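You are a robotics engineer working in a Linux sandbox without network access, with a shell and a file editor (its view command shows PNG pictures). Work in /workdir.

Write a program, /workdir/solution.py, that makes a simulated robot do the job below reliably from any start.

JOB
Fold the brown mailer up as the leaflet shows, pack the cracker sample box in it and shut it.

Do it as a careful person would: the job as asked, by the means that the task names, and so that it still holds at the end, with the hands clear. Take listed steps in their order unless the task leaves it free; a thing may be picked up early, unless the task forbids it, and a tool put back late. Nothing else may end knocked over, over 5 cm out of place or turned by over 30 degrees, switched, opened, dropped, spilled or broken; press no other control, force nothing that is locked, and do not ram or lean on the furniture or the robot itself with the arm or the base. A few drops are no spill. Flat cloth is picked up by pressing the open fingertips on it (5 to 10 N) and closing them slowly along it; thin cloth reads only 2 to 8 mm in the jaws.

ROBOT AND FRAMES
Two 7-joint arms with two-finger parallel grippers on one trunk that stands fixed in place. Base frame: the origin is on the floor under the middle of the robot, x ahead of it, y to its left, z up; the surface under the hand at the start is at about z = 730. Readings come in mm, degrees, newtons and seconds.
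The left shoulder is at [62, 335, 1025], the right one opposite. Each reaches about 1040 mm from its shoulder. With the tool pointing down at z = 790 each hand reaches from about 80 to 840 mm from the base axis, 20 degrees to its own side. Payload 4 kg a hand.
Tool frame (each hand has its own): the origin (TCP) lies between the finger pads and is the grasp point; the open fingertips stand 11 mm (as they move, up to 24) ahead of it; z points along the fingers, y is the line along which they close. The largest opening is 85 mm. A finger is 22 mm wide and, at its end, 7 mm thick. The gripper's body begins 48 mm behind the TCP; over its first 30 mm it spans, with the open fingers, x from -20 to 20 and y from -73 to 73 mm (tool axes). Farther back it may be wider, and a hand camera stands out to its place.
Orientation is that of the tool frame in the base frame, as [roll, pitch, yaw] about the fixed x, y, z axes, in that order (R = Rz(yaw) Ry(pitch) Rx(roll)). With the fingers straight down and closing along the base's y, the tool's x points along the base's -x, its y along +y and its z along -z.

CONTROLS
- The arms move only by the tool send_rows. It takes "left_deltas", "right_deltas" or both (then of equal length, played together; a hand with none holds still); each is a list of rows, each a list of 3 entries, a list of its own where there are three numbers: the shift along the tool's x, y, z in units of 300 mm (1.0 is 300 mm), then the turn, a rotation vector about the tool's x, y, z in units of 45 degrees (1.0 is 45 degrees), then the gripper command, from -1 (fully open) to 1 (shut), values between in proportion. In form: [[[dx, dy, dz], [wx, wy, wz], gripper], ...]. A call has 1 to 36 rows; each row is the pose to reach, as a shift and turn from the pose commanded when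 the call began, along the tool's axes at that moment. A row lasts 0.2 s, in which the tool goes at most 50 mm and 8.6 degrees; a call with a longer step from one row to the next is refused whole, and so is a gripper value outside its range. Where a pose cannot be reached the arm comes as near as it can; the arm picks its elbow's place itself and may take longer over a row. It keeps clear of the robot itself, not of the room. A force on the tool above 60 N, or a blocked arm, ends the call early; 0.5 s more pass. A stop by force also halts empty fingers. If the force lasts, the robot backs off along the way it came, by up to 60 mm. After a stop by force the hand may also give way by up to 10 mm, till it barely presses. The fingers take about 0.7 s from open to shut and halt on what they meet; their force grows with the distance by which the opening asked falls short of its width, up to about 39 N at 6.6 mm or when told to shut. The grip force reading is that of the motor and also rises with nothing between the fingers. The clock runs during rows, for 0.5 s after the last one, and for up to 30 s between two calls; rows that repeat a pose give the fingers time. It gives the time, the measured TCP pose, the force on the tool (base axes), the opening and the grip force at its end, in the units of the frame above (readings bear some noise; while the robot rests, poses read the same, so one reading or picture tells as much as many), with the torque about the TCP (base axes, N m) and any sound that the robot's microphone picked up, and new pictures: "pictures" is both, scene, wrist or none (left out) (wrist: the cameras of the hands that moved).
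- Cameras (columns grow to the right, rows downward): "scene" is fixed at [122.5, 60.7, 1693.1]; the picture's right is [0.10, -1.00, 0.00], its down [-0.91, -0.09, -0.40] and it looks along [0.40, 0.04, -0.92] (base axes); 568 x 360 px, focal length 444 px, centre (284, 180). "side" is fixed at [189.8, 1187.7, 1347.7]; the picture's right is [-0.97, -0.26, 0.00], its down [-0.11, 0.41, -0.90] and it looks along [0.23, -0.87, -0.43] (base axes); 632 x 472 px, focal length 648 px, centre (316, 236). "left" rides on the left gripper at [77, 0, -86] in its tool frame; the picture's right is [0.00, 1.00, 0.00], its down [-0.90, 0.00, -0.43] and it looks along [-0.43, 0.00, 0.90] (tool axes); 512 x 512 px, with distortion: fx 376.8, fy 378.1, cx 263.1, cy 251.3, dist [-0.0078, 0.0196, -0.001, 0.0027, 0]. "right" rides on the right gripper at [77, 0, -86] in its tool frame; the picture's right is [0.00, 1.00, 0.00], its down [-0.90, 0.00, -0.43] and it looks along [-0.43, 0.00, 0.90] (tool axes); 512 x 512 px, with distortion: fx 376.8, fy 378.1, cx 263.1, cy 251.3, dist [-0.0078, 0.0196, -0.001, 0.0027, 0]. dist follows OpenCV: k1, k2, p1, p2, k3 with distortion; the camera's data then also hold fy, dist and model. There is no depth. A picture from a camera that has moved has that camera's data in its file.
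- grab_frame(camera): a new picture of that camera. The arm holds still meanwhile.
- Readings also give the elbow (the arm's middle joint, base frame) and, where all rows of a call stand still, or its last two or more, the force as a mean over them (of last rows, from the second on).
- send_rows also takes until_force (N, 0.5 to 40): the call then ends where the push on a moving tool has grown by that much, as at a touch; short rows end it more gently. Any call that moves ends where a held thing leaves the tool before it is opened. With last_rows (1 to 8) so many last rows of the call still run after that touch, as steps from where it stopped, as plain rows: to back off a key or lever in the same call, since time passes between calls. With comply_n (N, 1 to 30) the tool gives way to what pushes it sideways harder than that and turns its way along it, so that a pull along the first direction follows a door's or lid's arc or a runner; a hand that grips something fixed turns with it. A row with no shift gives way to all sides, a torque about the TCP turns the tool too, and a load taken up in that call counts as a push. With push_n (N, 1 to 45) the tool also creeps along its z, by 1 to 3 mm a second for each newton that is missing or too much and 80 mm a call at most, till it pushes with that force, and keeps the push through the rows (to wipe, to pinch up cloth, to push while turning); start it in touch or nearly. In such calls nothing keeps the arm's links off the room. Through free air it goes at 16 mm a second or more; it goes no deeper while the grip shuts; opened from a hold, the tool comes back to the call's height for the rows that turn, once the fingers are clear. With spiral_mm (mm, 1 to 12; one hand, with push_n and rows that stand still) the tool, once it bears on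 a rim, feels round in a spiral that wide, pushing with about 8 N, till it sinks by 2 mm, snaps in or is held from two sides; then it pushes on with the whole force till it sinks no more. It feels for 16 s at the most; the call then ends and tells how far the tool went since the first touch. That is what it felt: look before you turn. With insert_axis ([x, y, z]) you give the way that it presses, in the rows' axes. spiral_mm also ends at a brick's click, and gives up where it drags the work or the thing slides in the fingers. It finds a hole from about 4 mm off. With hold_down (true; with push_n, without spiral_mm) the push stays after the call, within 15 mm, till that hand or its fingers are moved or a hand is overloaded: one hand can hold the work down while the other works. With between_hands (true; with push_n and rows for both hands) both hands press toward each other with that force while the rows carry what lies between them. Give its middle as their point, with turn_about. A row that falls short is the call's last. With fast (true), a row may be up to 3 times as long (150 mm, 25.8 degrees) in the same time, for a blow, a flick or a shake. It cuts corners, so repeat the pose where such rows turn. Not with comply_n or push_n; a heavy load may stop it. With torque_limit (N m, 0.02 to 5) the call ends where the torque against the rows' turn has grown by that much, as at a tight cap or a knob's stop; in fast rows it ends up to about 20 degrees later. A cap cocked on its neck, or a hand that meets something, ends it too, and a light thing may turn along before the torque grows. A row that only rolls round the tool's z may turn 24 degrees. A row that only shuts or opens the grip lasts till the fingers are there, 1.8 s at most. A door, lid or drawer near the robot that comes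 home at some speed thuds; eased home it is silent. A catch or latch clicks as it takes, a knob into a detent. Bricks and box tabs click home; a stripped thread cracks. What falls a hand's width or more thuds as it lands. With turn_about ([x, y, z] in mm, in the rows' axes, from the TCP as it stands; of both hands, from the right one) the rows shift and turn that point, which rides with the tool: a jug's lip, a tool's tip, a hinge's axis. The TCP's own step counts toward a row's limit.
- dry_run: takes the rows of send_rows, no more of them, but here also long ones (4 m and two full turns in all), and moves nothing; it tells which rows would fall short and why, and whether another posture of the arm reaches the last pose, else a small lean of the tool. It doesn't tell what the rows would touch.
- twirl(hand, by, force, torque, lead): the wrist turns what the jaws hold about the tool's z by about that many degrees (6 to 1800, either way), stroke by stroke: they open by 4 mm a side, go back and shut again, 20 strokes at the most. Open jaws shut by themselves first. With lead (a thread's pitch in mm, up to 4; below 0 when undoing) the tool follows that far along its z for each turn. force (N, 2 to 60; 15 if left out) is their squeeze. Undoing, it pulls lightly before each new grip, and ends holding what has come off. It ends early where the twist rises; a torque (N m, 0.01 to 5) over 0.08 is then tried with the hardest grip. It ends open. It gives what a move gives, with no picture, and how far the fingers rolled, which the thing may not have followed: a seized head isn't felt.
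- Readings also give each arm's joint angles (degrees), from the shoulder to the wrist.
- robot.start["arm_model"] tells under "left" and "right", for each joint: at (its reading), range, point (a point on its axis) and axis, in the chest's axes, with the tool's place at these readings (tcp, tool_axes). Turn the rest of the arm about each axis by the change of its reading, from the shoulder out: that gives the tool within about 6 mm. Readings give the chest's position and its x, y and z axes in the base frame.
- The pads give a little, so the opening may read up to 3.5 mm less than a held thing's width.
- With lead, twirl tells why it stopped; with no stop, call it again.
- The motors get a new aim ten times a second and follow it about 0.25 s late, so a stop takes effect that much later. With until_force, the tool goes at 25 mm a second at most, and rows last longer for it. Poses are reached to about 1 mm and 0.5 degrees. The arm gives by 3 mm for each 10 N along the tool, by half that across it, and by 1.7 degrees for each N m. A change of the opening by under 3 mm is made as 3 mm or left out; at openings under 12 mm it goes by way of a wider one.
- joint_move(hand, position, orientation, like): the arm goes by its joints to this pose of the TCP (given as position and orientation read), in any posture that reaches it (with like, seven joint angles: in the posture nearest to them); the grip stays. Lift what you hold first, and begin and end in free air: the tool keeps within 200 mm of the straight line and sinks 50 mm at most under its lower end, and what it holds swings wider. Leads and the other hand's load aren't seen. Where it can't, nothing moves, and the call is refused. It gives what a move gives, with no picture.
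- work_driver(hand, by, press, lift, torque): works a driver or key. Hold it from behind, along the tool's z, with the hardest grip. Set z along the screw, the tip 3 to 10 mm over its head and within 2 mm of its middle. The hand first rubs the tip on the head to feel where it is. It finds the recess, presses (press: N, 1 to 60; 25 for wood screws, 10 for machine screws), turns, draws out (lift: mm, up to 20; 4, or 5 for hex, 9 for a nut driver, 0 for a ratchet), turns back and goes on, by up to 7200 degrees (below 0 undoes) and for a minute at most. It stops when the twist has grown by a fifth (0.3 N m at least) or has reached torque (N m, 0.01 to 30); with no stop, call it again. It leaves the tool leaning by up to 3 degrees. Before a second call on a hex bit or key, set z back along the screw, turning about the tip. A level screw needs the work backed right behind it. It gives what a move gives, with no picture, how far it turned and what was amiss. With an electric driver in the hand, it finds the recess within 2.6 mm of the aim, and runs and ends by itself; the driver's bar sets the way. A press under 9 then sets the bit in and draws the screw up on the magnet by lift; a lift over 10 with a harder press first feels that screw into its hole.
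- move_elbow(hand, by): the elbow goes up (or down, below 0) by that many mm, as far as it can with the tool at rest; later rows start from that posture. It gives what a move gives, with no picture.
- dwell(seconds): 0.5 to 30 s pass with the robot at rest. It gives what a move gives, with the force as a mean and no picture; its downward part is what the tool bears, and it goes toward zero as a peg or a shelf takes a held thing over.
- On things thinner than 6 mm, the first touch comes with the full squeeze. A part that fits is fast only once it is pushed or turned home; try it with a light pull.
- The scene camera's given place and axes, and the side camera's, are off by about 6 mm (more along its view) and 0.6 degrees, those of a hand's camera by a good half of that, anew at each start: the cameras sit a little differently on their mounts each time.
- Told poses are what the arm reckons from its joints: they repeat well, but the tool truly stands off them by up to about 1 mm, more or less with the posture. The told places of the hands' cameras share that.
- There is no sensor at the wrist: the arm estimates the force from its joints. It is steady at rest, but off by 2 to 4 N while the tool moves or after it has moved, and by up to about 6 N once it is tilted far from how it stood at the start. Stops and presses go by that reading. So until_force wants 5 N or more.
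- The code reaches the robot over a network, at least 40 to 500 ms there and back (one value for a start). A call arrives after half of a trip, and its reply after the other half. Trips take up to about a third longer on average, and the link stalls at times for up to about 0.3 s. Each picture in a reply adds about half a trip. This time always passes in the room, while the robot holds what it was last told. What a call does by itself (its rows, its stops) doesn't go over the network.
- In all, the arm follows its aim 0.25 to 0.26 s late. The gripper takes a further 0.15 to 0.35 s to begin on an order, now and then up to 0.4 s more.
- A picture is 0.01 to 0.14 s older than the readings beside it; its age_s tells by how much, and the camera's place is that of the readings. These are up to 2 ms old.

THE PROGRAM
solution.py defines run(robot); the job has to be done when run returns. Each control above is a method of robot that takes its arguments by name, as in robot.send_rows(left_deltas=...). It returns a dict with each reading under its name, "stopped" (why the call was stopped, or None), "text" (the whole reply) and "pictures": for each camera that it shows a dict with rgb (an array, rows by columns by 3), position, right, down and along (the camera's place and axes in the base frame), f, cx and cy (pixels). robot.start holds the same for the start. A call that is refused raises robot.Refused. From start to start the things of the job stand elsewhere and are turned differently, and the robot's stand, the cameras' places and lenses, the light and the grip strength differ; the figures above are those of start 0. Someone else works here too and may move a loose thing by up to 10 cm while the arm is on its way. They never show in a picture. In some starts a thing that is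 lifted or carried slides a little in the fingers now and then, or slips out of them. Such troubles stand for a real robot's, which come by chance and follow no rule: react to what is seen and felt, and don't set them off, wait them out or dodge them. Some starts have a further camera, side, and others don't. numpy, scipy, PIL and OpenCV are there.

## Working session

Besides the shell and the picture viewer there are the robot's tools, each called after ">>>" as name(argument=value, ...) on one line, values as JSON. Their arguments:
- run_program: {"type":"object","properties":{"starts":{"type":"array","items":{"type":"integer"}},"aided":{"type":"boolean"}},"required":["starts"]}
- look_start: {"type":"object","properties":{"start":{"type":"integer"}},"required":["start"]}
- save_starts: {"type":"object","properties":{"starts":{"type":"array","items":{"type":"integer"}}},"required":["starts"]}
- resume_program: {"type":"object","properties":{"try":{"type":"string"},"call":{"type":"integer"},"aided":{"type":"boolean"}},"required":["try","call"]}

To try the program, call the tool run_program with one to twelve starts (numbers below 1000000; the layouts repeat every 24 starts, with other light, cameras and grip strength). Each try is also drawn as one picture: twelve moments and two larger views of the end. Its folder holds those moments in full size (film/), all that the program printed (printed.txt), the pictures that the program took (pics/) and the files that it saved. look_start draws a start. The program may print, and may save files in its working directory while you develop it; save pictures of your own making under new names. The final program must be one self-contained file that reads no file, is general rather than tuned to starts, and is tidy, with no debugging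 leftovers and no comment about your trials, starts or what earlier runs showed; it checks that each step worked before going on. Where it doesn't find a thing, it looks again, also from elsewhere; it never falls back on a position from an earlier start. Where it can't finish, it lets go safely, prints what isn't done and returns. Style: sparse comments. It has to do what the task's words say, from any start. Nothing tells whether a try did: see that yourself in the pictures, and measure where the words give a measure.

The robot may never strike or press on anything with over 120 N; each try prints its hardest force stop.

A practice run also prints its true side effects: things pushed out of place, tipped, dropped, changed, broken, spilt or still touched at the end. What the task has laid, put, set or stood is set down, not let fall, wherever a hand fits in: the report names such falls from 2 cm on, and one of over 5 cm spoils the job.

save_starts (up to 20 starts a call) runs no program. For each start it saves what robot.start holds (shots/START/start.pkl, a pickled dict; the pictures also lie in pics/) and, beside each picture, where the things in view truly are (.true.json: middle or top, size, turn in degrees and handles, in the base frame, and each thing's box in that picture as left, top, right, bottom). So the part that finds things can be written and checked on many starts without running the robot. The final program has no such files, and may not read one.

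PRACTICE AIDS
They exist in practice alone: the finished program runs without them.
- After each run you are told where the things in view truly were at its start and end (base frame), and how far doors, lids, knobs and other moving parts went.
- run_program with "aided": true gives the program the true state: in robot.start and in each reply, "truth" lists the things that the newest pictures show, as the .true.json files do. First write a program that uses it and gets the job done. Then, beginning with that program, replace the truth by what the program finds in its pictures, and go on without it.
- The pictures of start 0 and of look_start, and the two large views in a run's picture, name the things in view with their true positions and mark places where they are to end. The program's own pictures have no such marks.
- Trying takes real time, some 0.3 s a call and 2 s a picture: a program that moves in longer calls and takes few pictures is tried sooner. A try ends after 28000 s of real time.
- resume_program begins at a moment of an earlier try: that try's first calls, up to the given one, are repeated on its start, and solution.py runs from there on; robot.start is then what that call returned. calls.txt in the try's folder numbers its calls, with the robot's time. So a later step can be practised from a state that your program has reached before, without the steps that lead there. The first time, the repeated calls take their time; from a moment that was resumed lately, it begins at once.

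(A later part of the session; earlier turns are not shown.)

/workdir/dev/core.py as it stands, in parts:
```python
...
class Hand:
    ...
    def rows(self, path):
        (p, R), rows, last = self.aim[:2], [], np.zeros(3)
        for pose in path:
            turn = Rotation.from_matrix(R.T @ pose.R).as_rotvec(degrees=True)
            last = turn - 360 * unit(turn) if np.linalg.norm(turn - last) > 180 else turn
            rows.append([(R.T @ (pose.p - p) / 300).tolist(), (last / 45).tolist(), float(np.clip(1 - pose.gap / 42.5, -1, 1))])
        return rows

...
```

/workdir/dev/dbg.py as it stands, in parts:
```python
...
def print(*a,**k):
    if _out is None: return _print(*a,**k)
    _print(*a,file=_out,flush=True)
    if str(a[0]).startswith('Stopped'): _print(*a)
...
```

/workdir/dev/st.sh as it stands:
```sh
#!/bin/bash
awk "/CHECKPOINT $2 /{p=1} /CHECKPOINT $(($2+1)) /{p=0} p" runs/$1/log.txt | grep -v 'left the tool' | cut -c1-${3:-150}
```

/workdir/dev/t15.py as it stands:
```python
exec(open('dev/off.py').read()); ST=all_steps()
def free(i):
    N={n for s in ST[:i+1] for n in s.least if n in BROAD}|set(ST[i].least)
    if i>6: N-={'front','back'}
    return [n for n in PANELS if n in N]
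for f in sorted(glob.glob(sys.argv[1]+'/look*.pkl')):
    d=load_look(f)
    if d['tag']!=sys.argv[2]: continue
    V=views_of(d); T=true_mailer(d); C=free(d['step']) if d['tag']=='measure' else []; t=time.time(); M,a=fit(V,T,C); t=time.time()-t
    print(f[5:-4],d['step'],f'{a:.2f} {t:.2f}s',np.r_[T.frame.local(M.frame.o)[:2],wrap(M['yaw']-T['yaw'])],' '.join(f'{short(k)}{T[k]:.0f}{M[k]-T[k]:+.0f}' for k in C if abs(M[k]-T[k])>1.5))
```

View /workdir/runs/053_start12/film.png

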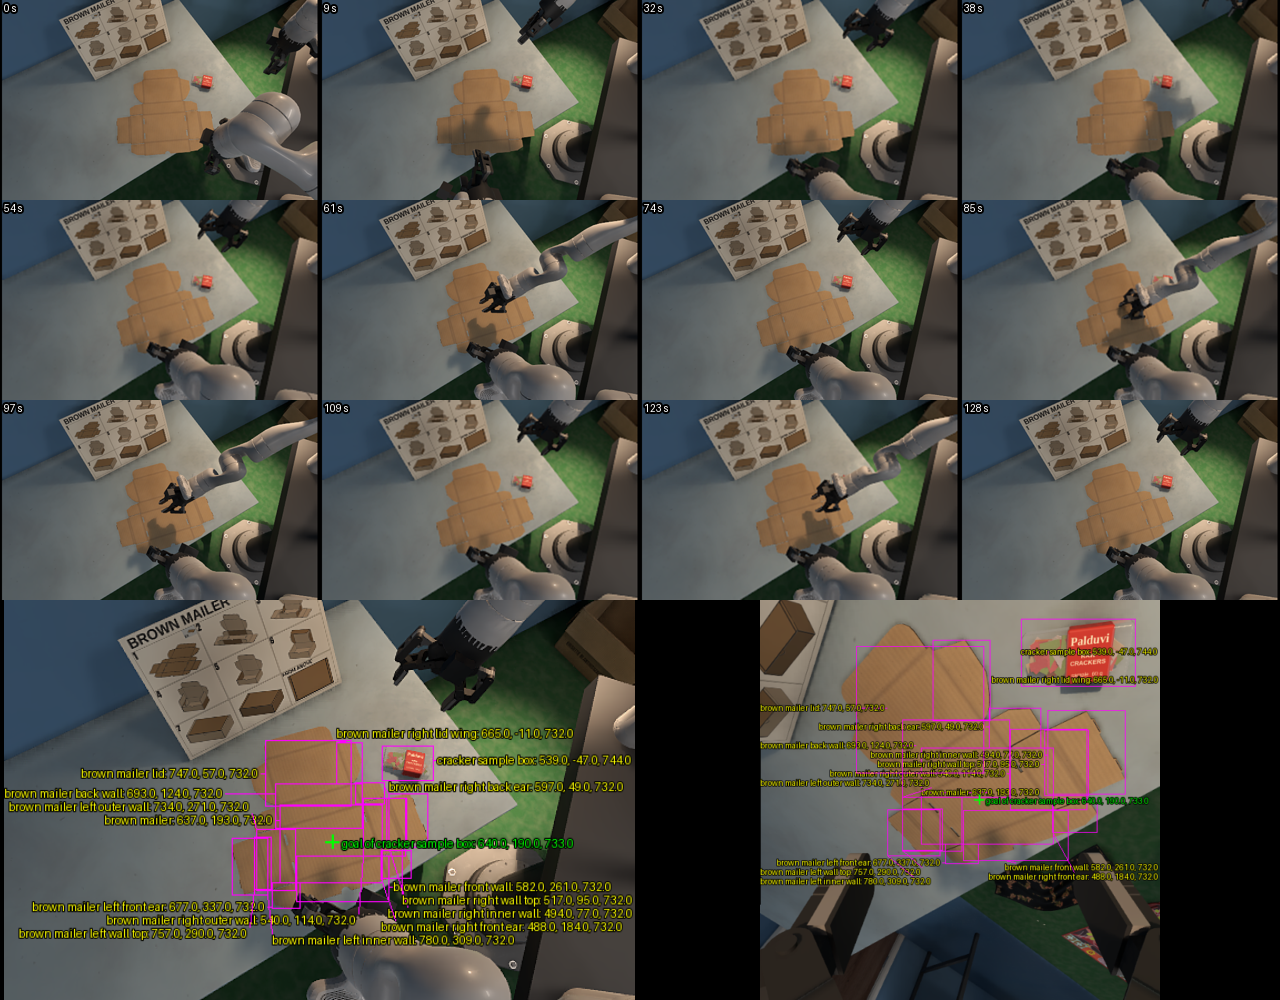

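```bash
cd /workdir && cat dev/off.py; grep -c "" runs/053_start12/calls.txt; sed -n 18,34p runs/053_start12/calls.txt | cut -c1-260; grep -l "blocked" runs/*/log.txt; grep -B3 -A3 "blocked" runs/0[45]*/log.txt | grep -v start12 | cut -c1-170 | head -70
```

```text
import pickle,json,sys,time,glob,os
SAVED='';OFFLINE=1
exec(''.join(open(f'dev/{p}.py').read() for p in 'core dbg model sight fit skills plan job'.split()))
class Rb: pass
def robot_at(s):
    r=Rb(); r.start=pickle.load(open(f'shots/{s%24}/start.pkl','rb')); return r
def load_look(f):
    d=pickle.load(open(f,'rb'))
    for p in d['pictures'].values(): p['rgb']=cv2.imdecode(p['rgb'],1)
    return d
def views_of(d): return [View(n,d['pictures'][n],m) for n,m in d['mounts'].items()]
def true_mailer(d): return Mailer(d['guess']|{k:a for k,a in d.get('last',{}).items() if k in LONG}|true_values(d['truth']))
def overlay(d,V,Ms,size=330,half=None):
    out=[]
    for v in V:
        im=np.ascontiguousarray(d['pictures'][v.name]['rgb'][...,::-1]); P=v.project(Ms[0].rim()); c=(P.min(0)+P.max(0))/2; h=half or min(max(np.ptp(P,axis=0))/2+25,300); k=size/2/h
        if h==300: c=np.array(im.shape[1::-1])/2
        im=cv2.warpAffine(im,np.array([[k,0,size/2-k*c[0]],[0,k,size/2-k*c[1]]]),(size,size),flags=cv2.INTER_CUBIC); im=np.uint8(255*(im/255)**.7)
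        for M,col in zip(Ms[1:],((0,255,0),(255,0,255),(255,255,0))):
            for n in PANELS: cv2.polylines(im,[np.int32(np.clip((v.project(M.corners(n))-c)*k+size/2,-3000,3000)*16)],True,col,1,cv2.LINE_AA,4)
        out.append(im)
    return np.hstack(out)
def sheet(rows,cols,f='v/a.png'):
    rows=rows+[rows[0]*0]*(-len(rows)%cols); cv2.imwrite(f,np.vstack([np.hstack(rows[i:i+cols]) for i in range(0,len(rows),cols)]))
82
18 38.5 s dry_run
19 41.1 s send_rows
20 41.9 s send_rows
21 42.9 s send_rows
22 44.1 s send_rows
23 45.9 s send_rows
24 48.1 s send_rows
25 49.3 s send_rows
26 50.5 s send_rows
27 50.6 s dry_run
28 50.7 s dry_run
29 53.8 s send_rows
30 55.4 s send_rows
31 56.0 s dry_run
32 56.1 s dry_run
33 60.1 s send_rows
34 60.9 s send_rows
runs/047_start10/log.txt
runs/048_start10/log.txt
runs/049_start10/log.txt
runs/050_start10/log.txt
runs/051_start10/log.txt
runs/053_start12/log.txt
runs/047_start10/log.txt-   >> the right wrist leant on something, up to 53 N
runs/047_start10/log.txt-   >> hardest press of base, trunk or arm so far: 52 N
runs/047_start10/log.txt-   >> stops so far: 1
runs/047_start10/log.txt:   >> stopped in row 8 (right hand): the arm was blocked (hand on something outside); the commanded pose is now the measured one
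runs/047_start10/log.txt-   >> hardest press of base, trunk or arm so far: 52 N
runs/047_start10/log.txt-   >> stops so far: 1
runs/047_start10/log.txt-   >> hardest press of base, trunk or arm so far: 52 N
--
runs/047_start10/log.txt-  66s r -9 39 21 g29.9/0 F 3 -1 -2 |  | 0 0 0 
runs/047_start10/log.txt-   >> hardest press of base, trunk or arm so far: 52 N
runs/047_start10/log.txt-   >> stops so far: 2
runs/047_start10/log.txt:   >> stopped in row 7 (right hand): the arm was blocked; the commanded pose is now the measured one
runs/047_start10/log.txt-ABORT at [2] None
runs/047_start10/log.txt-   >> hardest press of base, trunk or arm so far: 52 N
runs/047_start10/log.txt-   >> stops so far: 2
--
runs/047_start10/log.txt-  87s r -8 40 20 g30.4/0 F 2 -2 0 |  | 0 0 0 
runs/047_start10/log.txt-   >> hardest press of base, trunk or arm so far: 52 N
runs/047_start10/log.txt-   >> stops so far: 3
runs/047_start10/log.txt:   >> stopped in row 8 (right hand): the arm was blocked; the commanded pose is now the measured one
runs/047_start10/log.txt-ABORT at [2] None
runs/047_start10/log.txt-   >> hardest press of base, trunk or arm so far: 52 N
runs/047_start10/log.txt-   >> stops so far: 3
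--
runs/047_start10/log.txt-  108s r -8 39 19 g29.9/0 F 4 -1 -1 |  | 0 0 0 
runs/047_start10/log.txt-   >> hardest press of base, trunk or arm so far: 52 N
runs/047_start10/log.txt-   >> stops so far: 4
runs/047_start10/log.txt:   >> stopped in row 9 (right hand): the arm was blocked; the commanded pose is now the measured one
runs/047_start10/log.txt-ABORT at [2] None
runs/047_start10/log.txt-   >> hardest press of base, trunk or arm so far: 52 N
runs/047_start10/log.txt-   >> stops so far: 4
--
runs/047_start10/log.txt-  130s r -8 40 19 g29.9/0 F 5 -2 0 |  | 0 0 0 
runs/047_start10/log.txt-   >> hardest press of base, trunk or arm so far: 52 N
runs/047_start10/log.txt-   >> stops so far: 5
runs/047_start10/log.txt:   >> stopped in row 9 (right hand): the arm was blocked; the commanded pose is now the measured one
runs/047_start10/log.txt-ABORT at [2] None
runs/047_start10/log.txt-   >> hardest press of base, trunk or arm so far: 52 N
runs/047_start10/log.txt-   >> stops so far: 5
--
runs/048_start10/log.txt-CHECK 63s [ 592.4  256.8 -124.3] true-model 0.0 0.0 0.0 
runs/048_start10/log.txt-  64s r -8 40 83 g29.9/0 F 3 -3 -1 |  | 0 0 0 
runs/048_start10/log.txt-  66s r -7 40 20 g29.9/0 F 5 -1 -2 |  | 0 0 0 
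runs/048_start10/log.txt:   >> stopped in row 8 (right hand): the arm was blocked; the commanded pose is now the measured one
runs/048_start10/log.txt-ABORT at [2] None
runs/048_start10/log.txt-MEASURE 79s [ 592.4  256.8 -124.3] true-model -0.2 -0.1 -0.1 
runs/048_start10/log.txt-PLAN fold the front wall up try 1 strain 0.15 [ 592.4  257.  -124.4] left 0
runs/048_start10/log.txt-CHECK 85s [ 592.4  257.  -124.4] true-model 0.0 0.0 0.0 
runs/048_start10/log.txt-  86s r -8 40 82 g29.9/0 F 3 0 -3 |  | 0 0 0 
runs/048_start10/log.txt-  88s r -8 41 19 g29.9/0 F 5 -2 -3 |  | 0 0 0 
runs/048_start10/log.txt:   >> stopped in row 8 (right hand): the arm was blocked; the commanded pose is now the measured one
runs/048_start10/log.txt-ABORT at [2] None
runs/048_start10/log.txt-MEASURE 99s [ 592.4  257.  -124.4] true-model -0.5 0.4 0.3 
runs/048_start10/log.txt-PLAN fold the front wall up try 2 strain 0.15 [ 593.   257.2 -124.1] left 0
runs/048_start10/log.txt-CHECK 106s [ 593.   257.2 -124.1] true-model 0.0 0.0 0.0 
runs/048_start10/log.txt-  107s r -8 40 81 g30.4/0 F 2 -1 -1 |  | 0 0 0 
runs/048_start10/log.txt-  108s r -9 40 20 g30.4/0 F 4 -2 -1 |  | 0 0 0 
runs/048_start10/log.txt:   >> stopped in row 9 (right hand): the arm was blocked; the commanded pose is now the measured one
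runs/048_start10/log.txt-ABORT at [2] None
runs/048_start10/log.txt-MEASURE 121s [ 593.   257.2 -124.1] true-model -1.4 -0.5 -0.1 
runs/048_start10/log.txt-PLAN fold the front wall up try 3 strain 0.14 [ 593.4  258.6 -124.2] left 0
runs/048_start10/log.txt-CHECK 127s [ 593.4  258.6 -124.2] true-model 0.0 0.0 0.0 
runs/048_start10/log.txt-  129s r -9 40 81 g30.4/0 F 4 -3 -1 |  | 0 0 0 
runs/048_start10/log.txt-  130s r -8 40 18 g30.4/0 F 3 -2 -1 |  | 0 0 0 
runs/048_start10/log.txt:   >> stopped in row 9 (right hand): the arm was blocked; the commanded pose is now the measured one
runs/048_start10/log.txt-ABORT at [2] None
runs/048_start10/log.txt-MEASURE 142s [ 593.4  258.6 -124.2] true-model -1.1 0.5 -0.1 
runs/048_start10/log.txt-Stopped: could not fold the front wall up. Not done: fold the front wall up, fold the back wall up, turn the right ears in, turn the left ears in
--
runs/049_start10/log.txt-CHECK 51s [ 595.   257.4 -124. ] true-model 0.0 0.0 0.0 
```

```bash
cd /workdir && dev/st.sh 053_start5 0; dev/st.sh 053_start1 11; dev/st.sh 053_start10 7
```

```text
CHECKPOINT 0 17.2 [array([ 41,  19,  31,  88, -21,  58, -92]), array([ 11,  15,  24,  91, -24,  62, -67])]
PLAN fold the front wall up try 0 strain 0.18 [ 599.5 -102.8  -83.3] right 0
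CHECK 23s [ 599.5 -103.2  -83.4] 0.88 err -1.0 1.6 -0.0 
  24s l 8 40 82 d0 g30.4/0 F -1 0 1 |  | -1 2 -0  cr 317 -142 744 -154 0
  25s l 7 40 19 d1 g30.4/0 F 0 -1 2 |  | -1 2 -0 
  27s l 7 40 9 d30 g31.9/3 F 0 0 33 |  | -1 2 -0 
  32s r 0 -136 13 d1 g39.5/0 F 1 1 1 |  | -1 2 -0 
  33s r 0 -132 0 d1 g39.9/0 F 0 -2 1 |  | -1 2 -0 
  34s r 0 -121 0 d9 g39.9/1 F 0 -15 4 |  | -1 5 0 
  36s l 7 42 9 d34 g33.8/7 F 0 9 31 |  | -1 5 0 
  39s r 1 -89 44 d1 g39.5/0 F 1 -2 0 | F=8 | -1 5 0 
  40s l 7 42 9 d30 g32.7/6 F 0 0 33 |  | -1 5 0 
  42s r -1 -132 7 d2 g39.5/0 F 0 -2 2 |  | -1 5 0 
  49s r 20 -35 7 d1 g39.5/0 F 0 0 3 |  | -1 5 0 
  51s r 0 -115 70 d1 g39.5/0 F 2 -2 0 |  | -1 5 0 
  54s l 8 40 82 d0 g29.6/0 F -1 0 0 |  | -2 4 0 
MEASURE 58s [ 601.6 -101.1  -83.2] 0.91 err -0.9 1.6 0.2 F=8(13) lfe=0(-20) rfe=0(-20)
  crackers [ 316.5 -142.8 -152. ] 0.43 err [-0.5 -0.8  2. ] 0
PLAN fold the front wall up try 1 strain 0.17 [ 601.6 -101.1  -83.2] right 0
CHECK 61s [ 601.6 -101.   -83.3] 0.84 err -0.9 1.3 -0.0 
  62s l 8 40 82 d0 g30.4/0 F 0 0 0 |  | -1 1 -0 
  63s l 8 40 20 d1 g30.4/0 F 1 0 2 |  | -1 1 -0 
  65s l 8 40 9 d30 g31.9/3 F 2 -2 32 |  | -1 1 -0 
  69s r 0 -135 13 d0 g39.5/0 F -1 -1 0 |  | -1 1 -0 
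  70s r 0 -132 0 d1 g39.5/0 F -2 0 1 |  | -1 1 -0 
  72s r 0 -119 0 d10 g39.9/0 F -1 -16 4 |  | -2 7 0 
  73s l 7 42 9 d34 g34.6/8 F 1 9 30 |  | -2 7 0 
  76s r 1 -93 44 d4 g39.1/0 F 0 -9 3 | F=61 | -2 7 0 
  77s l 7 42 9 d30 g32.7/5 F -1 0 30 |  | -2 7 0 
  79s r 0 -132 6 d1 g39.5/0 F 2 -1 1 | F=29 | -2 7 0 
  87s r 19 -32 16 d10 g40.7/2 F 0 -6 15 | F=149 lfe=-36 rfe=-36 | -2 7 0 
  90s r 0 -113 70 d1 g39.5/0 F 0 -1 0 | F=84 lfe=-14 rfe=-14 | -2 7 0 
  92s l 7 40 82 d1 g30.0/0 F -1 1 0 |  | -2 5 0 
MEASURE 96s [605.  -99.3 -83. ] 0.90 err -1.2 1.2 0.0 F=84
  crackers [ 316.5 -142.8 -152. ] 0.43 err [-0.5 -0.8  2. ] 0
CHECKPOINT 11 812.4 [array([ 40,  19,  50,  91, -32,  64, -70]), array([ 53,  23,  56,  89, -34,  64, -79])]
PLAN shut the lid try 0 strain 0.33 [490.  60. 130.] right 1
CHECK 825s [612.1  26.  -60.8] 0.53 err -0.8 0.3 -0.5 
  827s r -1 -61 79 d1 g32.1/0 F 0 0 -2 |  | 0 -1 1 
  828s r -1 -61 20 d1 g32.1/0 F 0 0 -1 |  | 0 -1 1 
  830s r -1 -61 16 d1 g2.8/19 F 0 0 -1 |  | 0 0 0 
  837s r -100 -33 16 d0 g2.8/20 F 0 1 0 |  | -90 -94 -168  cr 488 62 747 131 0
  839s r -100 -33 17 d0 g32.1/0 F 0 1 0 |  | -90 -94 -168 
  840s r -101 -33 79 d1 g32.1/0 F 0 0 -1 |  | -90 -94 -168 
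MEASURE 847s [489.5  62.3 129.6] 0.90 err 1.3 2.2 0.4 L=-29 T=56 rw=95(100)
PLAN shut the lid try 0 strain 0.18 [489.5  62.3 129.6] right 0
CHECK 852s [489.   62.5 129.6] 0.72 err 0.9 1.8 0.4 
  853s l 104 0 126 d1 g85.3/0 F 1 0 -1 |  | 1 2 0 
  855s l 105 -2 63 d2 g85.3/0 F 1 -1 0 |  | 1 2 0 
  856s l 105 -1 53 d10 g85.5/1 F 0 -1 19 |  | 1 2 0 
  860s r 0 235 130 d1 g84.8/0 F -1 0 -1 |  | 1 2 0 
  862s r 0 104 149 d1 g84.8/0 F 1 1 -2 | L=7 | 1 1 0 
  869s r 0 28 66 d1 g86.0/1 F -1 3 1 | L=61 | 1 1 0 
  870s l 104 -1 126 d1 g85.3/0 F 1 -1 -1 |  | 1 -6 0  cr 493 66 747 130 0
  873s l 1 -110 128 d1 g50.4/0 F -1 0 0 |  | 1 -6 0 
  878s l 1 -45 68 d4 g50.4/1 F -1 -5 2 | L=64 T=134 | 2 4 -1  cr 485 60 747 130 0
  879s r 0 26 65 d3 g85.5/2 F -1 5 4 | L=66 T=142 | 3 2 -1 
  880s l 1 -46 61 d3 g50.4/0 F 0 -4 0 | T=136 | 3 2 -1 
  882s r 1 25 62 d4 g86.0/2 F 0 4 4 | L=71 T=139 | 3 2 -1 
  883s l 0 -50 59 d2 g50.0/0 F 0 2 0 | T=134 | 2 2 -1  cr 487 63 747 129 0
  884s r 1 23 63 d7 g86.0/2 F 1 1 7 |  | 3 1 -1 
  886s l 2 -131 85 d2 g50.4/0 F 1 0 1 | L=76 T=100 | 2 0 -1 
  891s r 1 23 50 d5 g86.0/2 F 2 -1 6 | L=91 T=89 | 2 -1 -1 
  893s r 0 25 108 d1 g84.8/0 F 0 0 0 |  | 2 -1 -1 
MEASURE 897s [490.1  65.1 128.5] 0.86 err 0.7 0.9 0.5 L=91(99) T=89(70) lw=94(76) rw=95(106)
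PLAN shut the lid try 1 strain 0.18 [490.1  65.1 128.5] right 0
CHECK 902s [490.3  65.2 128.6] 0.79 err 0.7 1.1 0.4 
  903s l 104 0 126 d1 g85.3/0 F 0 -1 -1 |  | 1 1 0 
  905s l 105 0 63 d2 g85.3/0 F 1 -1 0 |  | 1 1 0 
  906s l 105 0 53 d9 g85.5/0 F 2 -1 19 |  | 1 1 0 
  910s r 0 233 130 d1 g84.8/0 F 1 0 -1 |  | 1 1 0 
  914s r 0 103 149 d0 g84.8/0 F 0 0 0 |  | 1 1 0 
  920s r 1 28 65 d1 g84.8/0 F 0 1 0 |  | 1 1 0 
  921s l 104 0 126 d1 g85.3/0 F 1 -1 -1 |  | 1 1 0 
  924s l 1 -110 129 d1 g50.4/0 F 0 -1 1 |  | 1 1 0 
  929s l 0 -40 69 d1 g50.4/0 F 0 0 0 |  | 1 1 0 
  930s r 1 25 62 d1 g84.8/0 F 1 1 -1 |  | 1 1 0 
  932s l 0 -43 61 d2 g50.4/0 F -1 1 1 |  | 1 1 0 
  933s r 0 25 58 d0 g84.8/0 F 1 0 -1 |  | 1 1 0 
  934s l 1 -49 60 d2 g50.4/0 F -1 1 -1 |  | 1 1 0 
  936s r 1 25 56 d1 g84.8/0 F 2 0 0 |  | 1 1 0 
  938s l 2 -131 84 d2 g50.4/0 F -1 1 1 |  | 1 1 0 
  943s r 1 23 50 d5 g86.0/2 F 1 0 3 |  | 1 1 0 
  944s r 1 24 108 d1 g84.8/0 F 0 0 0 |  | 1 1 0 
MEASURE 949s [490.6  64.9 128.5] 0.89 err 1.1 1.2 0.5 L=91(88) T=89 lw=94(90) rw=95(90)
The cracker box is packed and the mailer is shut.
CPU 35.649103406 270 MB
CHECKPOINT 7 543.8 [array([ 10,  21,  42,  87, -34,  71, -49]), array([  58,   30,   41,   73,  -27,   64, -104])]
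PLAN pack the cracker box try 0 strain 0.00 [604.8 209.4 -90.5] left 0
  crackers [ 377.   63. -139.] 0.31 err [ -15.    1. -286.] 0
DISTURBED
MEASURE 562s [604.7 209.5 -90.5] 0.87 err 1.5 1.3 0.5 
  crackers [390.  65. 146.] 0.24 err [-2.  3. -1.] 0
  crackers [389.8  64.4 146. ] 0.23 err [-2.2  2.4 -1. ] 0
PLAN pack the cracker box try 0 strain 0.00 [604.7 209.5 -90.5] left 0
  crackers [392.8  63.4 147. ] 0.45 err [0.8 1.4 0. ] 0
CHECK 571s [605.7 209.6 -91. ] 0.73 err 1.2 0.1 0.9 
  572s l 146 -214 84 d1 g85.3/0 F 1 1 1 |  | 1 1 0  cr 392 62 744 147 0
  574s l 146 -214 14 d1 g85.3/0 F 0 1 0 |  | 1 1 0 
  576s l 146 -214 4 d1 g53.9/19 F -1 1 0 |  | 1 1 0 
  578s l 146 -214 73 d1 g53.9/18 F -1 -1 -2 |  | 1 1 0  cr 393 63 813 147 0
  581s l 0 -1 73 d1 g53.9/19 F -1 0 0 |  | 1 1 0  cr 604 205 813 90 0
  585s l 0 0 7 d0 g53.9/19 F 0 2 -2 |  | 1 1 0  cr 604 205 747 90 0
  586s l 0 -1 9 d1 g64.4/0 F 0 1 0 |  | 1 0 0 
  588s l 0 -1 79 d1 g64.4/0 F -1 0 -2 |  | 1 0 0 
MEASURE 596s [603.8 209.6 -90.5] 0.87 err 0.6 1.2 0.5 
  crackers [604.8 206.4  91. ] 0.42 err [1.8 1.4 1. ] 0
  crackers [604.7 205.5  91. ] 0.42 err [1.7 0.5 1. ] 0
```

```bash
cd /workdir && cat runs/05[23]*/log.txt | grep -oE " d[0-9]+ " | sort | uniq -c | awk '{print substr($2,2), $1}' | sort -n | tail -14 | tr '\n' ';'; echo; grep -E " d(3[1-9]) " runs/05[23]*/log.txt | cut -c6-130; grep -B1 -A1 click runs/053*/log.txt | grep " d[0-9]" | cut -c10-120
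```

```text
22 19;23 18;24 16;25 10;26 10;27 5;28 3;29 3;30 6;31 4;32 2;33 4;34 8;35 4;
052_start0/log.txt:  392s r 79 31 58 d33 g28.0/32 F -7 2 30 | B=82 rfe=97 rbe=106 rt=-2 ri=115 | -5 1 1 
052_start0/log.txt:  550s r -10 0 7 d32 g23.4/12 F 1 -2 39 |  | 0 1 0 
052_start0/log.txt:  648s r -11 1 7 d35 g31.1/6 F 1 1 38 |  | 0 0 0 
052_start1/log.txt:  34s r -9 39 10 d35 g31.2/3 F 4 -2 30 |  | 2 -2 1 
052_start1/log.txt:  81s r -8 40 10 d34 g31.2/3 F 5 -1 33 |  | 1 -1 0 
052_start1/log.txt:  129s r -8 42 10 d35 g24.4/9 F 5 0 32 |  | 1 -1 1 
052_start1/log.txt:  177s r -8 40 10 d34 g31.2/3 F 5 -1 32 |  | 2 -1 1 
052_start5/log.txt:  26s l 7 40 9 d32 g31.9/3 F 0 0 37 |  | -1 2 -0 
052_start5/log.txt:  64s l 8 40 9 d34 g31.5/3 F 0 -1 36 |  | -1 2 -0 
052_start6/log.txt:  534s r -10 0 7 d31 g32.1/6 F 0 -1 38 |  | 1 2 1 
052_start6/log.txt:  594s r -11 0 7 d35 g31.6/6 F -1 1 39 |  | 1 2 0 
052_start9/log.txt:  61s l 8 40 10 d34 g30.4/7 F -1 0 33 |  | 1 1 -0 
053_start0/log.txt:  414s r 90 31 21 d33 g9.4/24 F -7 1 38 | rt=80 ri=100 | -5 1 1 
053_start10/log.txt:  481s r -8 1 9 d31 g33.1/4 F -1 -1 28 |  | 1 1 1 
053_start14/log.txt:  58s r -7 40 9 d33 g30.3/3 F -2 -1 33 |  | -1 0 -0 
053_start14/log.txt:  66s r -7 40 9 d34 g31.3/5 F -2 8 31 |  | 0 1 -0 
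053_start14/log.txt:  70s r -7 40 10 d33 g30.9/3 F -1 -2 32 |  | 0 1 -0 
053_start23/log.txt:  55s r -8 39 10 d31 g31.3/3 F 3 -1 34 |  | 0 1 -0 
053_start23/log.txt:  65s r -8 41 10 d34 g32.0/6 F 0 8 29 |  | -1 4 -0 
053_start23/log.txt:  70s r -8 41 10 d31 g31.3/4 F 3 0 33 |  | -1 4 -0 
053_start5/log.txt:  36s l 7 42 9 d34 g33.8/7 F 0 9 31 |  | -1 5 0 
053_start5/log.txt:  73s l 7 42 9 d34 g34.6/8 F 1 9 30 |  | -2 7 0 
start0/log.txt-  412s r 90 30 23 d30 g9.4/24 F -6 1 35 | rt=70 ri=110 | -5 1 1 
start0/log.txt-  414s r 90 31 21 d33 g9.4/24 F -7 1 38 | rt=80 ri=100 | -5 1 1 
start0/log.txt-  526s l -92 31 23 d10 g9.1/7 F 2 0 18 | lt=60 li=119 | 3 1 0 
start0/log.txt-  528s l -93 31 20 d14 g9.4/8 F 2 2 23 | lt=80 li=100 | 3 1 0 
start1/log.txt-  454s r 93 31 21 d15 g9.7/5 F -2 -2 25 | rt=72 ri=109 | -3 -1 0 
start1/log.txt-  455s r 93 31 19 d16 g9.7/6 F -2 -3 27 | F=87 B=87 rt=86 ri=94 | -3 -1 0 
start1/log.txt-  525s l -92 31 22 d9 g9.2/5 F 2 -3 14 | lt=61 li=119 | 3 -2 1 
start1/log.txt-  527s l -93 31 19 d13 g9.7/5 F 3 -2 21 | lt=81 li=100 | 3 -2 1 
start10/log.txt-  440s r 92 30 19 d22 g9.6/4 F -1 -4 23 | rt=71 ri=109 | -2 1 0 
start10/log.txt-  442s r 93 29 17 d24 g9.6/4 F -1 -3 26 | F=87 B=86 rt=86 ri=94 | -2 1 0 
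start10/log.txt-  515s l -91 31 22 d10 g9.3/5 F 2 -2 17 | lt=61 li=119 | 4 2 0 
start10/log.txt-  517s l -91 31 19 d13 g9.6/5 F 2 1 21 | lt=80 li=100 | 4 2 0 
start14/log.txt-  401s r 90 30 20 d20 g9.5/6 F -5 1 22 | rt=68 ri=112 | -5 2 -0 
start14/log.txt-  403s r 91 30 19 d23 g9.5/7 F -4 2 24 | B=84 rt=81 ri=100 | -5 2 -0 
start23/log.txt-  435s r 93 32 19 d18 g9.5/7 F -7 1 34 | B=83 rt=70 ri=111 | -2 1 -0 
start23/log.txt-  437s r 93 32 17 d18 g9.5/8 F -7 3 36 | B=86 rt=87 ri=94 | -2 1 -0 
start23/log.txt-  504s l -91 31 22 d10 g9.5/5 F 4 0 16 | lt=60 li=119 | 4 1 -0 
start23/log.txt-  506s l -91 31 19 d13 g9.5/7 F 4 2 22 | lt=80 li=100 | 4 1 -0 
start4/log.txt-  371s r 91 31 19 d19 g9.7/6 F -5 2 25 | rt=71 ri=109 | -5 0 0 
start4/log.txt-  372s r 91 30 18 d21 g9.7/6 F -6 3 27 | B=87 rt=82 ri=98 | -5 0 0 
start4/log.txt-  435s l -94 32 20 d15 g9.7/7 F 2 0 22 | lt=78 li=102 | 1 0 -0 
start4/log.txt-  436s l -94 31 19 d18 g9.7/6 F 1 1 25 | lt=80 li=100 | 1 0 -0 
start5/log.txt-  368s r 92 30 19 d18 g9.5/4 F -2 0 25 | rt=69 ri=111 | -3 1 0 
start5/log.txt-  369s r 92 30 17 d19 g9.5/4 F -2 0 28 | B=84 rt=81 ri=100 | -3 1 0 
start5/log.txt-  457s l -92 30 18 d19 g9.5/4 F 7 4 25 | lt=77 li=103 | 2 3 0 
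start5/log.txt-  458s l -92 30 17 d22 g9.5/3 F 6 3 29 | lt=81 li=99 | 2 3 0 
```

```bash
cd /workdir && export OMP_NUM_THREADS=1 OPENBLAS_NUM_THREADS=1; cat dev/t17.py; cat dev/t16.py; ls runs/053_start1/*.pkl | tail -6
```

```text
exec(open('dev/t15.py').read().split('for f in')[0]); rows=[]
for f in sys.argv[1:]:
    d=load_look(f'runs/{f}.pkl'); V=views_of(d); T=true_mailer(d) if d['truth'] else Mailer(d.get('found',d['guess'])); M,a=fit(V,T,[n for n in free(d['step']) if ' ' not in n or 'wing' in n]*(d['tag']=='measure')); print(f,a)
    rows.append(overlay(d,V,[T],300))
    for v in V:
        im=np.uint8(np.repeat(v.card[...,None],3,2)*70+90); (r,_,_,fo),n=edge_marks(v,M,3); print(v.name,len(r),n,np.percentile(v.warmth[M.silhouette(v)>0],[5,50,95])*100 if M.silhouette(v).any() else 0)
        for p in np.int32(fo+.5): cv2.circle(im,p,1,(255,0,0),-1)
        d['pictures'][v.name]['rgb']=im
    rows.append(overlay(d,V,[T,M],300))
sheet(rows,2)
exec(open('dev/t15.py').read().split('for f in')[0]); rs=np.random.RandomState(1); mode=sys.argv[3]; S=[];t0=time.time()
for f in sorted(glob.glob(sys.argv[1]+'/look*.pkl')):
    d=load_look(f)
    if d['tag']!=sys.argv[2]: continue
    d.setdefault('before',d['guess']); V=views_of(d); T=true_mailer(d); i=d['step']; G=[Mailer(d['guess'])]+[Mailer(d['before'])]*(d['before']!=d['guess'])
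    if 'f' in mode:
        if any(d['guess'][k]!=d['before'][k] for k in LONG) or i==7: i+=1
        if i in(7,12): continue
        G=[T.changed(ST[i].rest),T]
    if 'm' in mode:
        dx=rs.uniform(-1,1,3)*[80,80,25]; G=[g.changed(dict(zip(('x','y','yaw'),g.frame.spot+dx))) for g in G]
    C=free(i)*(d['tag']=='measure'); t=time.time(); M,a=track(V,G,C,lambda g:True); t=time.time()-t; e=np.r_[T.frame.local(M.frame.o)[:2],wrap(M['yaw']-T['yaw'])]; S.append(a)
    bad=' '.join(f'{short(k)}{T[k]:.0f}{M[k]-T[k]:+.0f}' for k in C if abs(M[k]-T[k])>(12 if k.split()[-1] in('ear','top','inner') else 3.5))
    if bad or np.abs(e*[1,1,2]).max()>2: print(f[5:-4],i,f'{a:.2f} {t:.1f}s',e,bad)
print(mode,len(S),'share',np.percentile(S,[0,10,50,100])*100,(time.time()-t0)/len(S))
runs/053_start1/look41.pkl
runs/053_start1/look42.pkl
runs/053_start1/look43.pkl
runs/053_start1/look44.pkl
runs/053_start1/look45.pkl
runs/053_start1/state.pkl
```

```bash
cd /workdir && dev/st.sh 053_start0 5 | tail -32;  dev/st.sh 053_start23 5 | tail -32; export OMP_NUM_THREADS=1 OPENBLAS_NUM_THREADS=1; python3 dev/t17.py 053_start1/look43
```

```text
CHECK 358s [ 640.5  150.  -110.2] 0.80 err -0.2 -0.2 0.2 
  360s l 10 0 80 d1 g30.4/0 F -2 -2 2 |  | 0 0 0 
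  361s l 10 0 17 d0 g30.4/0 F 0 1 2 |  | 0 0 0 
  364s l 10 0 7 d25 g23.1/11 F -1 0 33 |  | 0 0 0 
  369s r 201 0 44 d2 g45.1/0 F 0 0 -1 |  | 0 0 0 
  371s r 196 -1 2 d3 g45.5/1 F 1 2 3 |  | 0 0 0 
  376s r 153 -2 50 d7 g46.5/4 F 8 1 7 | rt=15 ri=49 | -3 0 0 
  379s r 226 36 17 d1 g0.0/31 F 1 1 0 | rt=5 ri=22 | -3 0 0 
  382s r 131 36 82 d2 g0.0/32 F 3 0 0 | ro=36 rt=19 ri=50 | -6 1 1 
  385s r 105 36 54 d2 g44.4/1 F 4 1 0 | ro=54 rt=17 ri=88 | -6 1 1 
  387s r 86 34 49 d2 g44.4/2 F 4 -1 1 | rfe=88 rbe=86 ro=77 rt=15 | -6 1 1 
  389s r 84 35 50 d2 g44.8/2 F 3 2 -3 | ri=95 | -6 1 1 
  392s r 82 33 48 d2 g40.9/1 F 1 2 2 | ro=81 ri=105 | -6 1 1 
  394s r 82 31 43 d2 g33.2/2 F -2 2 2 | B=83 rbe=89 ro=87 ri=121 | -6 1 1 
  396s r 85 31 36 d3 g24.8/2 F -5 2 2 | ro=90 rt=19 ri=134 | -6 1 1 
  397s r 87 31 31 d7 g15.7/3 F -7 0 5 | rt=39 ri=128 | -5 1 1 
  401s r 89 31 28 d6 g9.1/23 F -9 1 2 | rt=59 ri=121 | -5 1 1 
  404s r 90 31 28 d17 g9.1/23 F -6 -1 19 |  | -5 1 1 
  406s r 89 31 27 d24 g9.1/23 F -5 -2 28 | rt=61 ri=119 | -5 1 1 
  408s r 89 31 26 d26 g9.1/23 F -6 -1 30 |  | -5 1 1 
  410s r 89 31 24 d28 g9.1/24 F -7 0 32 | rt=64 ri=116 | -5 1 1 
  412s r 90 30 23 d30 g9.4/24 F -6 1 35 | rt=70 ri=110 | -5 1 1 
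   >> heard: click, click
  414s r 90 31 21 d33 g9.4/24 F -7 1 38 | rt=80 ri=100 | -5 1 1 
  415s r 90 30 21 d5 g9.4/25 F -10 3 0 | B=86 | -5 0 1 
  418s r 91 29 22 d5 g30.4/0 F -1 1 0 |  | -5 0 1 
  420s r 95 32 88 d1 g30.4/0 F 1 0 -1 |  | -5 0 1 
  424s l 10 0 79 d1 g29.7/0 F 0 -2 2 |  | -4 -1 0 
UNWIND right [  11   24  -23   79 -170  -56   57]
    to [ 53  26  43  81 -28  60 -94]
MEASURE 440s [ 640.6  154.1 -109.9] 0.88 err -0.0 0.4 -0.1 ro=90 ri=100(94)
  crackers [ 438.2 -147.   148. ] 0.31 err [0.2 1.  1. ] 0
CHECK 390s [518.8 -30.1 -89.8] 0.70 err 0.1 0.4 -0.2 
  392s l 10 -1 80 d1 g29.9/0 F -2 -1 0 |  | 0 1 -0 
  393s l 10 -1 17 d1 g29.9/0 F 0 0 -1 |  | 0 1 -0 
  394s l 10 -1 7 d22 g31.3/4 F -1 0 30 |  | 0 1 -0 
  399s r 199 -1 43 d1 g45.2/0 F -2 -1 0 |  | 0 1 -0 
  401s r 193 -1 1 d1 g45.2/0 F -1 0 2 |  | 0 1 -0 
  405s r 145 -5 48 d2 g45.6/1 F 1 -1 3 | ro=4 rt=11 ri=61 | -2 1 -0 
  408s r 226 35 16 d1 g0.0/28 F -2 0 1 | ro=-0 rt=1 ri=30 | -2 1 -0 
  411s r 130 35 81 d1 g0.0/28 F 1 -1 2 | ro=37 rt=12 ri=61 | -2 1 -0 
  413s r 105 35 54 d1 g44.9/1 F 1 -1 1 | ro=57 rt=10 ri=95 | -2 1 -0 
  415s r 86 34 49 d2 g45.2/2 F 1 1 3 | rfe=88 rbe=86 ro=82 ri=90 | -2 1 -0 
  416s r 83 33 50 d2 g44.9/2 F -2 -1 3 | ro=86 ri=94 | -2 1 -0 
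  419s r 80 34 52 d6 g40.5/3 F -2 -3 12 | rbe=94 ro=90 rt=7 ri=100 | -2 1 -0 
  421s r 79 33 55 d12 g36.7/17 F -3 -3 24 | rbe=90 rt=1 ri=113 | -2 1 -0 
  422s r 80 33 51 d17 g35.4/30 F -7 -6 33 | B=72 rt=9 ri=110 | -2 1 -0 
  423s r 81 33 49 d24 g33.3/32 F -10 -5 42 | rt=12 | -2 1 -0 
  425s r 82 33 47 d23 g32.0/35 F -12 -6 40 | rt=16 | -2 1 -0 
  428s r 84 33 39 d26 g27.2/31 F -11 -6 47 | B=77 rt=30 ri=114 | -2 1 -0 
  430s r 89 33 32 d23 g17.3/30 F -6 -2 43 | B=79 rt=45 ri=119 | -2 1 -0 
  432s r 89 33 25 d18 g17.7/32 F -9 0 31 | B=81 rt=54 ri=114 | -2 1 -0 
  434s r 93 32 21 d16 g9.5/7 F -7 1 33 | rt=61 ri=119 | -2 1 -0 
  435s r 93 32 19 d18 g9.5/7 F -7 1 34 | B=83 rt=70 ri=111 | -2 1 -0 
   >> heard: click, click
  437s r 93 32 17 d18 g9.5/8 F -7 3 36 | B=86 rt=87 ri=94 | -2 1 -0 
  438s r 93 32 19 d4 g9.5/8 F -4 2 1 |  | -2 1 -0 
  440s r 93 31 20 d3 g29.9/0 F -1 1 1 |  | -2 1 -0 
  442s r 95 32 87 d2 g29.9/0 F 0 -1 -1 |  | -2 1 -0 
  445s l 10 0 80 d0 g29.9/0 F -1 1 0 |  | -2 1 -0 
UNWIND right [ -28   18  -47   91 -175  -63   73]
    to [ 44  15  49  93 -26  69 -78]
MEASURE 462s [519.4 -27.8 -89.6] 0.90 err 0.2 0.6 -0.4 ro=90 ri=94
  crackers [ 651. -152.   53.] 0.16 err [-1. -3.  3.] 0
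053_start1/look43 0.9417744916820703
scene 560 560 [ 38.6  71.6 100.1]
left 265 265 [46.2 67.4 97.9]
right 254 256 [ 75.4  98.5 119. ]
```

View /workdir/v/a.png

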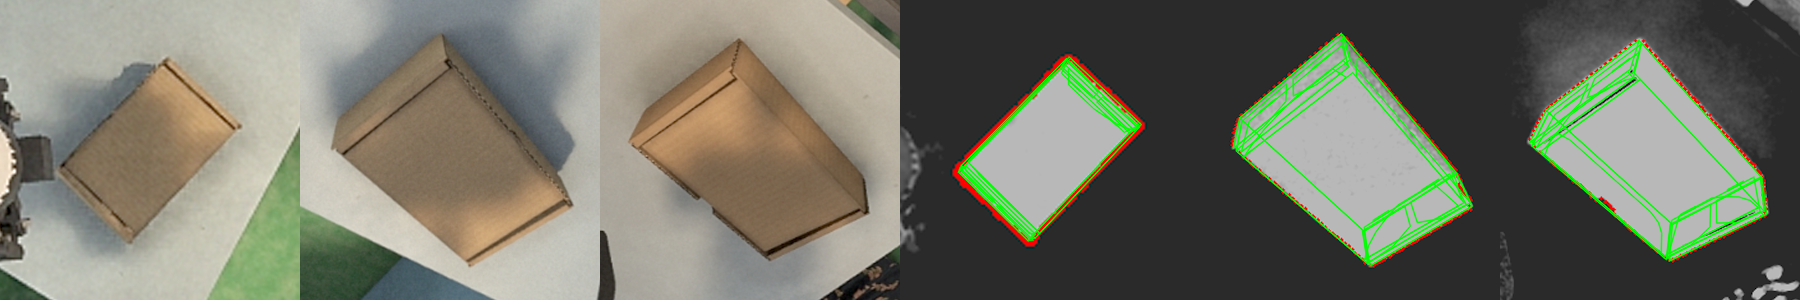

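```bash
cd /workdir && cat > dev/sides.py <<'E'
import sys,glob,re
for f in sorted(sum((glob.glob(f'runs/{r}_start*/log.txt') for r in sys.argv[1:]),[])):
    st=-1;ang={};rows=[]
    def flush():
        w=[r for r in rows if r[0]==hand]
        i=[k for k,r in enumerate(w) if r[2]<1]
        if not i or len(w)<i[-1]+8: return
        w=w[i[-1]+2:]; s=1 if st==5 else -1; k='r' if s>0 else 'l'; a=w[0][5]
        print(f[5:-8].ljust(12),st,hand,f'off {s*w[0][4][0]:3} {w[0][4][1]:2}',' '.join(f'{n}{a.get(n)}' for n in('F','B',k+'fe',k+'be',k+'o',k+'t',k+'i')),'Fz',*(r[3][2] for r in w[:7]),'|',*(r[3][2] for r in w[7:-3]),'| Fx',s*w[6][3][0],s*w[-4][3][0],'d',w[-4][1])
    for l in open(f):
        if l.startswith('CHECKPOINT'): st=int(l.split()[1])
        if l.startswith('PLAN'): rows=[]; hand=l.split()[-2][0]; mv=l.split()[-1]!='0'
        ang.update({k:int(v) for k,v in re.findall(r'(\w+)=(-?\d+)',l)})
        m=re.match(r' +\d+s (.) \S+ \S+ \S+ d(\d+) g([\d.]+)/\d+ F (\S+) (\S+) (\S+) \|[^|]*(?:\| (\S+) (\S+))?',l)
        if m: rows.append((m[1],int(m[2]),float(m[3]),[int(x) for x in m.groups()[3:6]],[int(x or 0) for x in m.groups()[6:]],dict(ang)))
        if l.startswith('MEASURE') and st in(5,6) and not mv: flush()
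E
python3 dev/sides.py 052 053
```

```text
052_start0   5 r off  -6  1 F87 B74 rfe86 rbe84 ro75 rt12 ri94 Fz 1 0 5 13 22 30 3 | 11 18 20 | Fx -6 -8 d 21
052_start0   6 l off  -3  0 F90 B88 lfe87 lbe89 lo81 lt8 li91 Fz 4 4 4 4 5 10 7 | 15 21 | Fx -4 -3 d 14
052_start0   6 l off   0  1 F90 B88 lfe89 lbe89 lo90 lt79 li100 Fz 2 2 0 1 2 1 2 | 16 | Fx 8 8 d 0
052_start0   6 l off   0  1 F90 B88 lfe89 lbe89 lo90 lt79 li100 Fz 3 3 2 0 2 0 3 | 14 | Fx 9 10 d 0
052_start1   5 r off  -3 -1 F78 B78 rfe88 rbe88 ro85 rt8 ri88 Fz 2 0 1 0 8 14 8 | 15 22 25 28 30 31 | Fx -3 0 d 23
052_start1   6 l off  -4 -1 F90 B88 lfe87 lbe89 lo81 lt9 li94 Fz 0 0 0 -2 2 7 2 | 15 19 | Fx -2 -2 d 13
052_start3   5 r off  -3  1 F80 B79 rfe87 rbe87 ro80 rt11 ri88 Fz 6 3 6 5 9 13 9 | 20 26 30 32 35 | Fx -5 -3 d 16
052_start3   6 l off  -4  2 F86 B86 lfe88 lbe88 lo79 lt10 li92 Fz 2 1 3 3 6 12 8 | 18 24 26 | Fx -8 -8 d 17
052_start3   6 l off   0  1 F86 B86 lfe88 lbe88 lo90 lt79 li100 Fz 0 0 2 3 2 2 4 | 14 | Fx -5 -5 d 8
052_start5   5 r off  -4  1 F84 B73 rfe87 rbe85 ro76 rt11 ri91 Fz 3 4 10 18 30 34 7 | 17 24 30 32 34 | Fx -3 -1 d 19
052_start5   6 l off  -3  2 F86 B86 lfe88 lbe88 lo80 lt9 li92 Fz 1 3 3 4 3 8 4 | 17 24 25 30 | Fx -9 -6 d 21
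052_start5   6 l off   1  1 F86 B86 lfe88 lbe88 lo90 lt79 li100 Fz 1 2 1 -1 1 1 3 | 13 | Fx -1 0 d 7
052_start5   6 l off   1  1 F86 B86 lfe88 lbe88 lo90 lt77 li102 Fz 1 0 1 2 0 1 3 | 15 | Fx -2 -2 d 7
052_start5   6 l off   1  1 F86 B86 lfe88 lbe88 lo90 lt74 li105 Fz 0 2 2 0 1 3 2 | 12 | Fx 1 1 d 7
052_start6   5 r off  -3  1 F90 B74 rfe88 rbe86 ro80 rt8 ri93 Fz 3 2 6 9 12 17 11 | 15 24 26 28 | Fx -4 -3 d 23
052_start6   6 l off  -5  2 F90 B86 lfe88 lbe88 lo77 lt10 li97 Fz 2 4 2 2 4 9 -4 | 12 18 22 | Fx -4 -4 d 15
052_start6   6 l off  -1  2 F90 B86 lfe88 lbe88 lo90 lt79 li100 Fz 0 -2 0 1 0 0 0 | 18 | Fx -3 -2 d 10
052_start6   6 l off  -1  1 F90 B86 lfe88 lbe88 lo90 lt77 li102 Fz 0 2 1 -1 2 3 -1 | 20 | Fx 1 0 d 10
052_start7   5 r off  -5  1 F79 B77 rfe86 rbe86 ro78 rt11 ri95 Fz 0 -1 2 1 4 11 7 | 18 25 28 31 34 37 | Fx -8 -9 d 27
052_start7   6 l off  -5  1 F90 B86 lfe87 lbe88 lo77 lt8 li98 Fz 2 1 2 2 3 7 4 | 16 22 26 | Fx -5 -2 d 20
052_start9   5 r off  -3  2 F77 B80 rfe87 rbe86 ro78 rt10 ri94 Fz 0 0 2 2 6 12 6 | 18 24 27 30 | Fx -3 -3 d 21
052_start9   6 l off  -4  2 F90 B88 lfe89 lbe88 lo80 lt8 li93 Fz 0 2 0 0 3 9 5 | 13 20 23 | Fx -5 -3 d 21
053_start0   5 r off  -6  1 F90 B80 rfe88 rbe86 ro77 rt15 ri88 Fz 1 -3 2 2 2 5 2 | 19 28 30 32 35 38 | Fx -9 -7 d 33
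053_start0   6 l off  -3  1 F90 B86 lfe87 lbe89 lo81 lt9 li93 Fz 4 2 3 3 5 10 8 | 18 23 | Fx -5 -2 d 14
053_start1   5 r off  -3 -1 F80 B79 rfe88 rbe87 ro82 rt10 ri92 Fz 3 -1 4 0 3 4 1 | 16 22 25 27 | Fx -2 -2 d 16
053_start1   6 l off  -4 -2 F87 B87 lfe89 lbe89 lo80 lt9 li92 Fz 0 0 0 0 0 5 2 | 14 21 | Fx -3 -3 d 13
053_start10  5 r off  -3  1 F79 B80 rfe86 rbe87 ro82 rt8 ri92 Fz 1 -1 -1 0 4 8 5 | 13 19 23 26 | Fx -2 -1 d 24
053_start10  6 l off  -4  2 F87 B86 lfe89 lbe89 lo81 lt8 li91 Fz 4 3 1 1 5 7 4 | 17 21 | Fx -4 -2 d 13
053_start14  5 r off  -6  2 F87 B79 rfe88 rbe86 ro80 rt12 ri90 Fz 0 -2 0 0 3 9 6 | 11 18 22 24 | Fx -6 -4 d 23
053_start14  6 l off  -3  1 F87 B87 lfe87 lbe89 lo81 lt8 li93 Fz 2 1 1 -1 3 8 6 | 16 21 19 18 | Fx -1 -2 d 0
053_start23  5 r off  -2  1 F87 B70 rfe88 rbe86 ro82 rt10 ri90 Fz 3 3 12 24 33 42 40 | 47 43 31 33 34 36 | Fx -12 -7 d 18
053_start23  6 l off  -4  1 F87 B86 lfe87 lbe88 lo78 lt11 li93 Fz 3 3 3 2 4 8 4 | 16 22 | Fx -5 -4 d 13
053_start4   5 r off  -5  0 F90 B74 rfe89 rbe87 ro82 rt9 ri94 Fz 1 2 7 14 25 17 12 | 15 22 25 27 | Fx -4 -6 d 21
053_start4   6 l off  -1  0 F88 B87 lfe89 lbe89 lo84 lt9 li92 Fz 2 1 1 3 2 8 4 | 17 22 25 | Fx -4 -1 d 18
053_start5   5 r off  -4  1 F84 B74 rfe87 rbe85 ro77 rt13 ri91 Fz 3 3 8 13 24 29 5 | 15 22 25 28 | Fx -3 -2 d 19
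053_start5   6 l off  -3  3 F90 B87 lfe89 lbe88 lo79 lt8 li92 Fz 3 1 2 2 4 8 6 | 16 23 25 29 | Fx -9 -6 d 22
```

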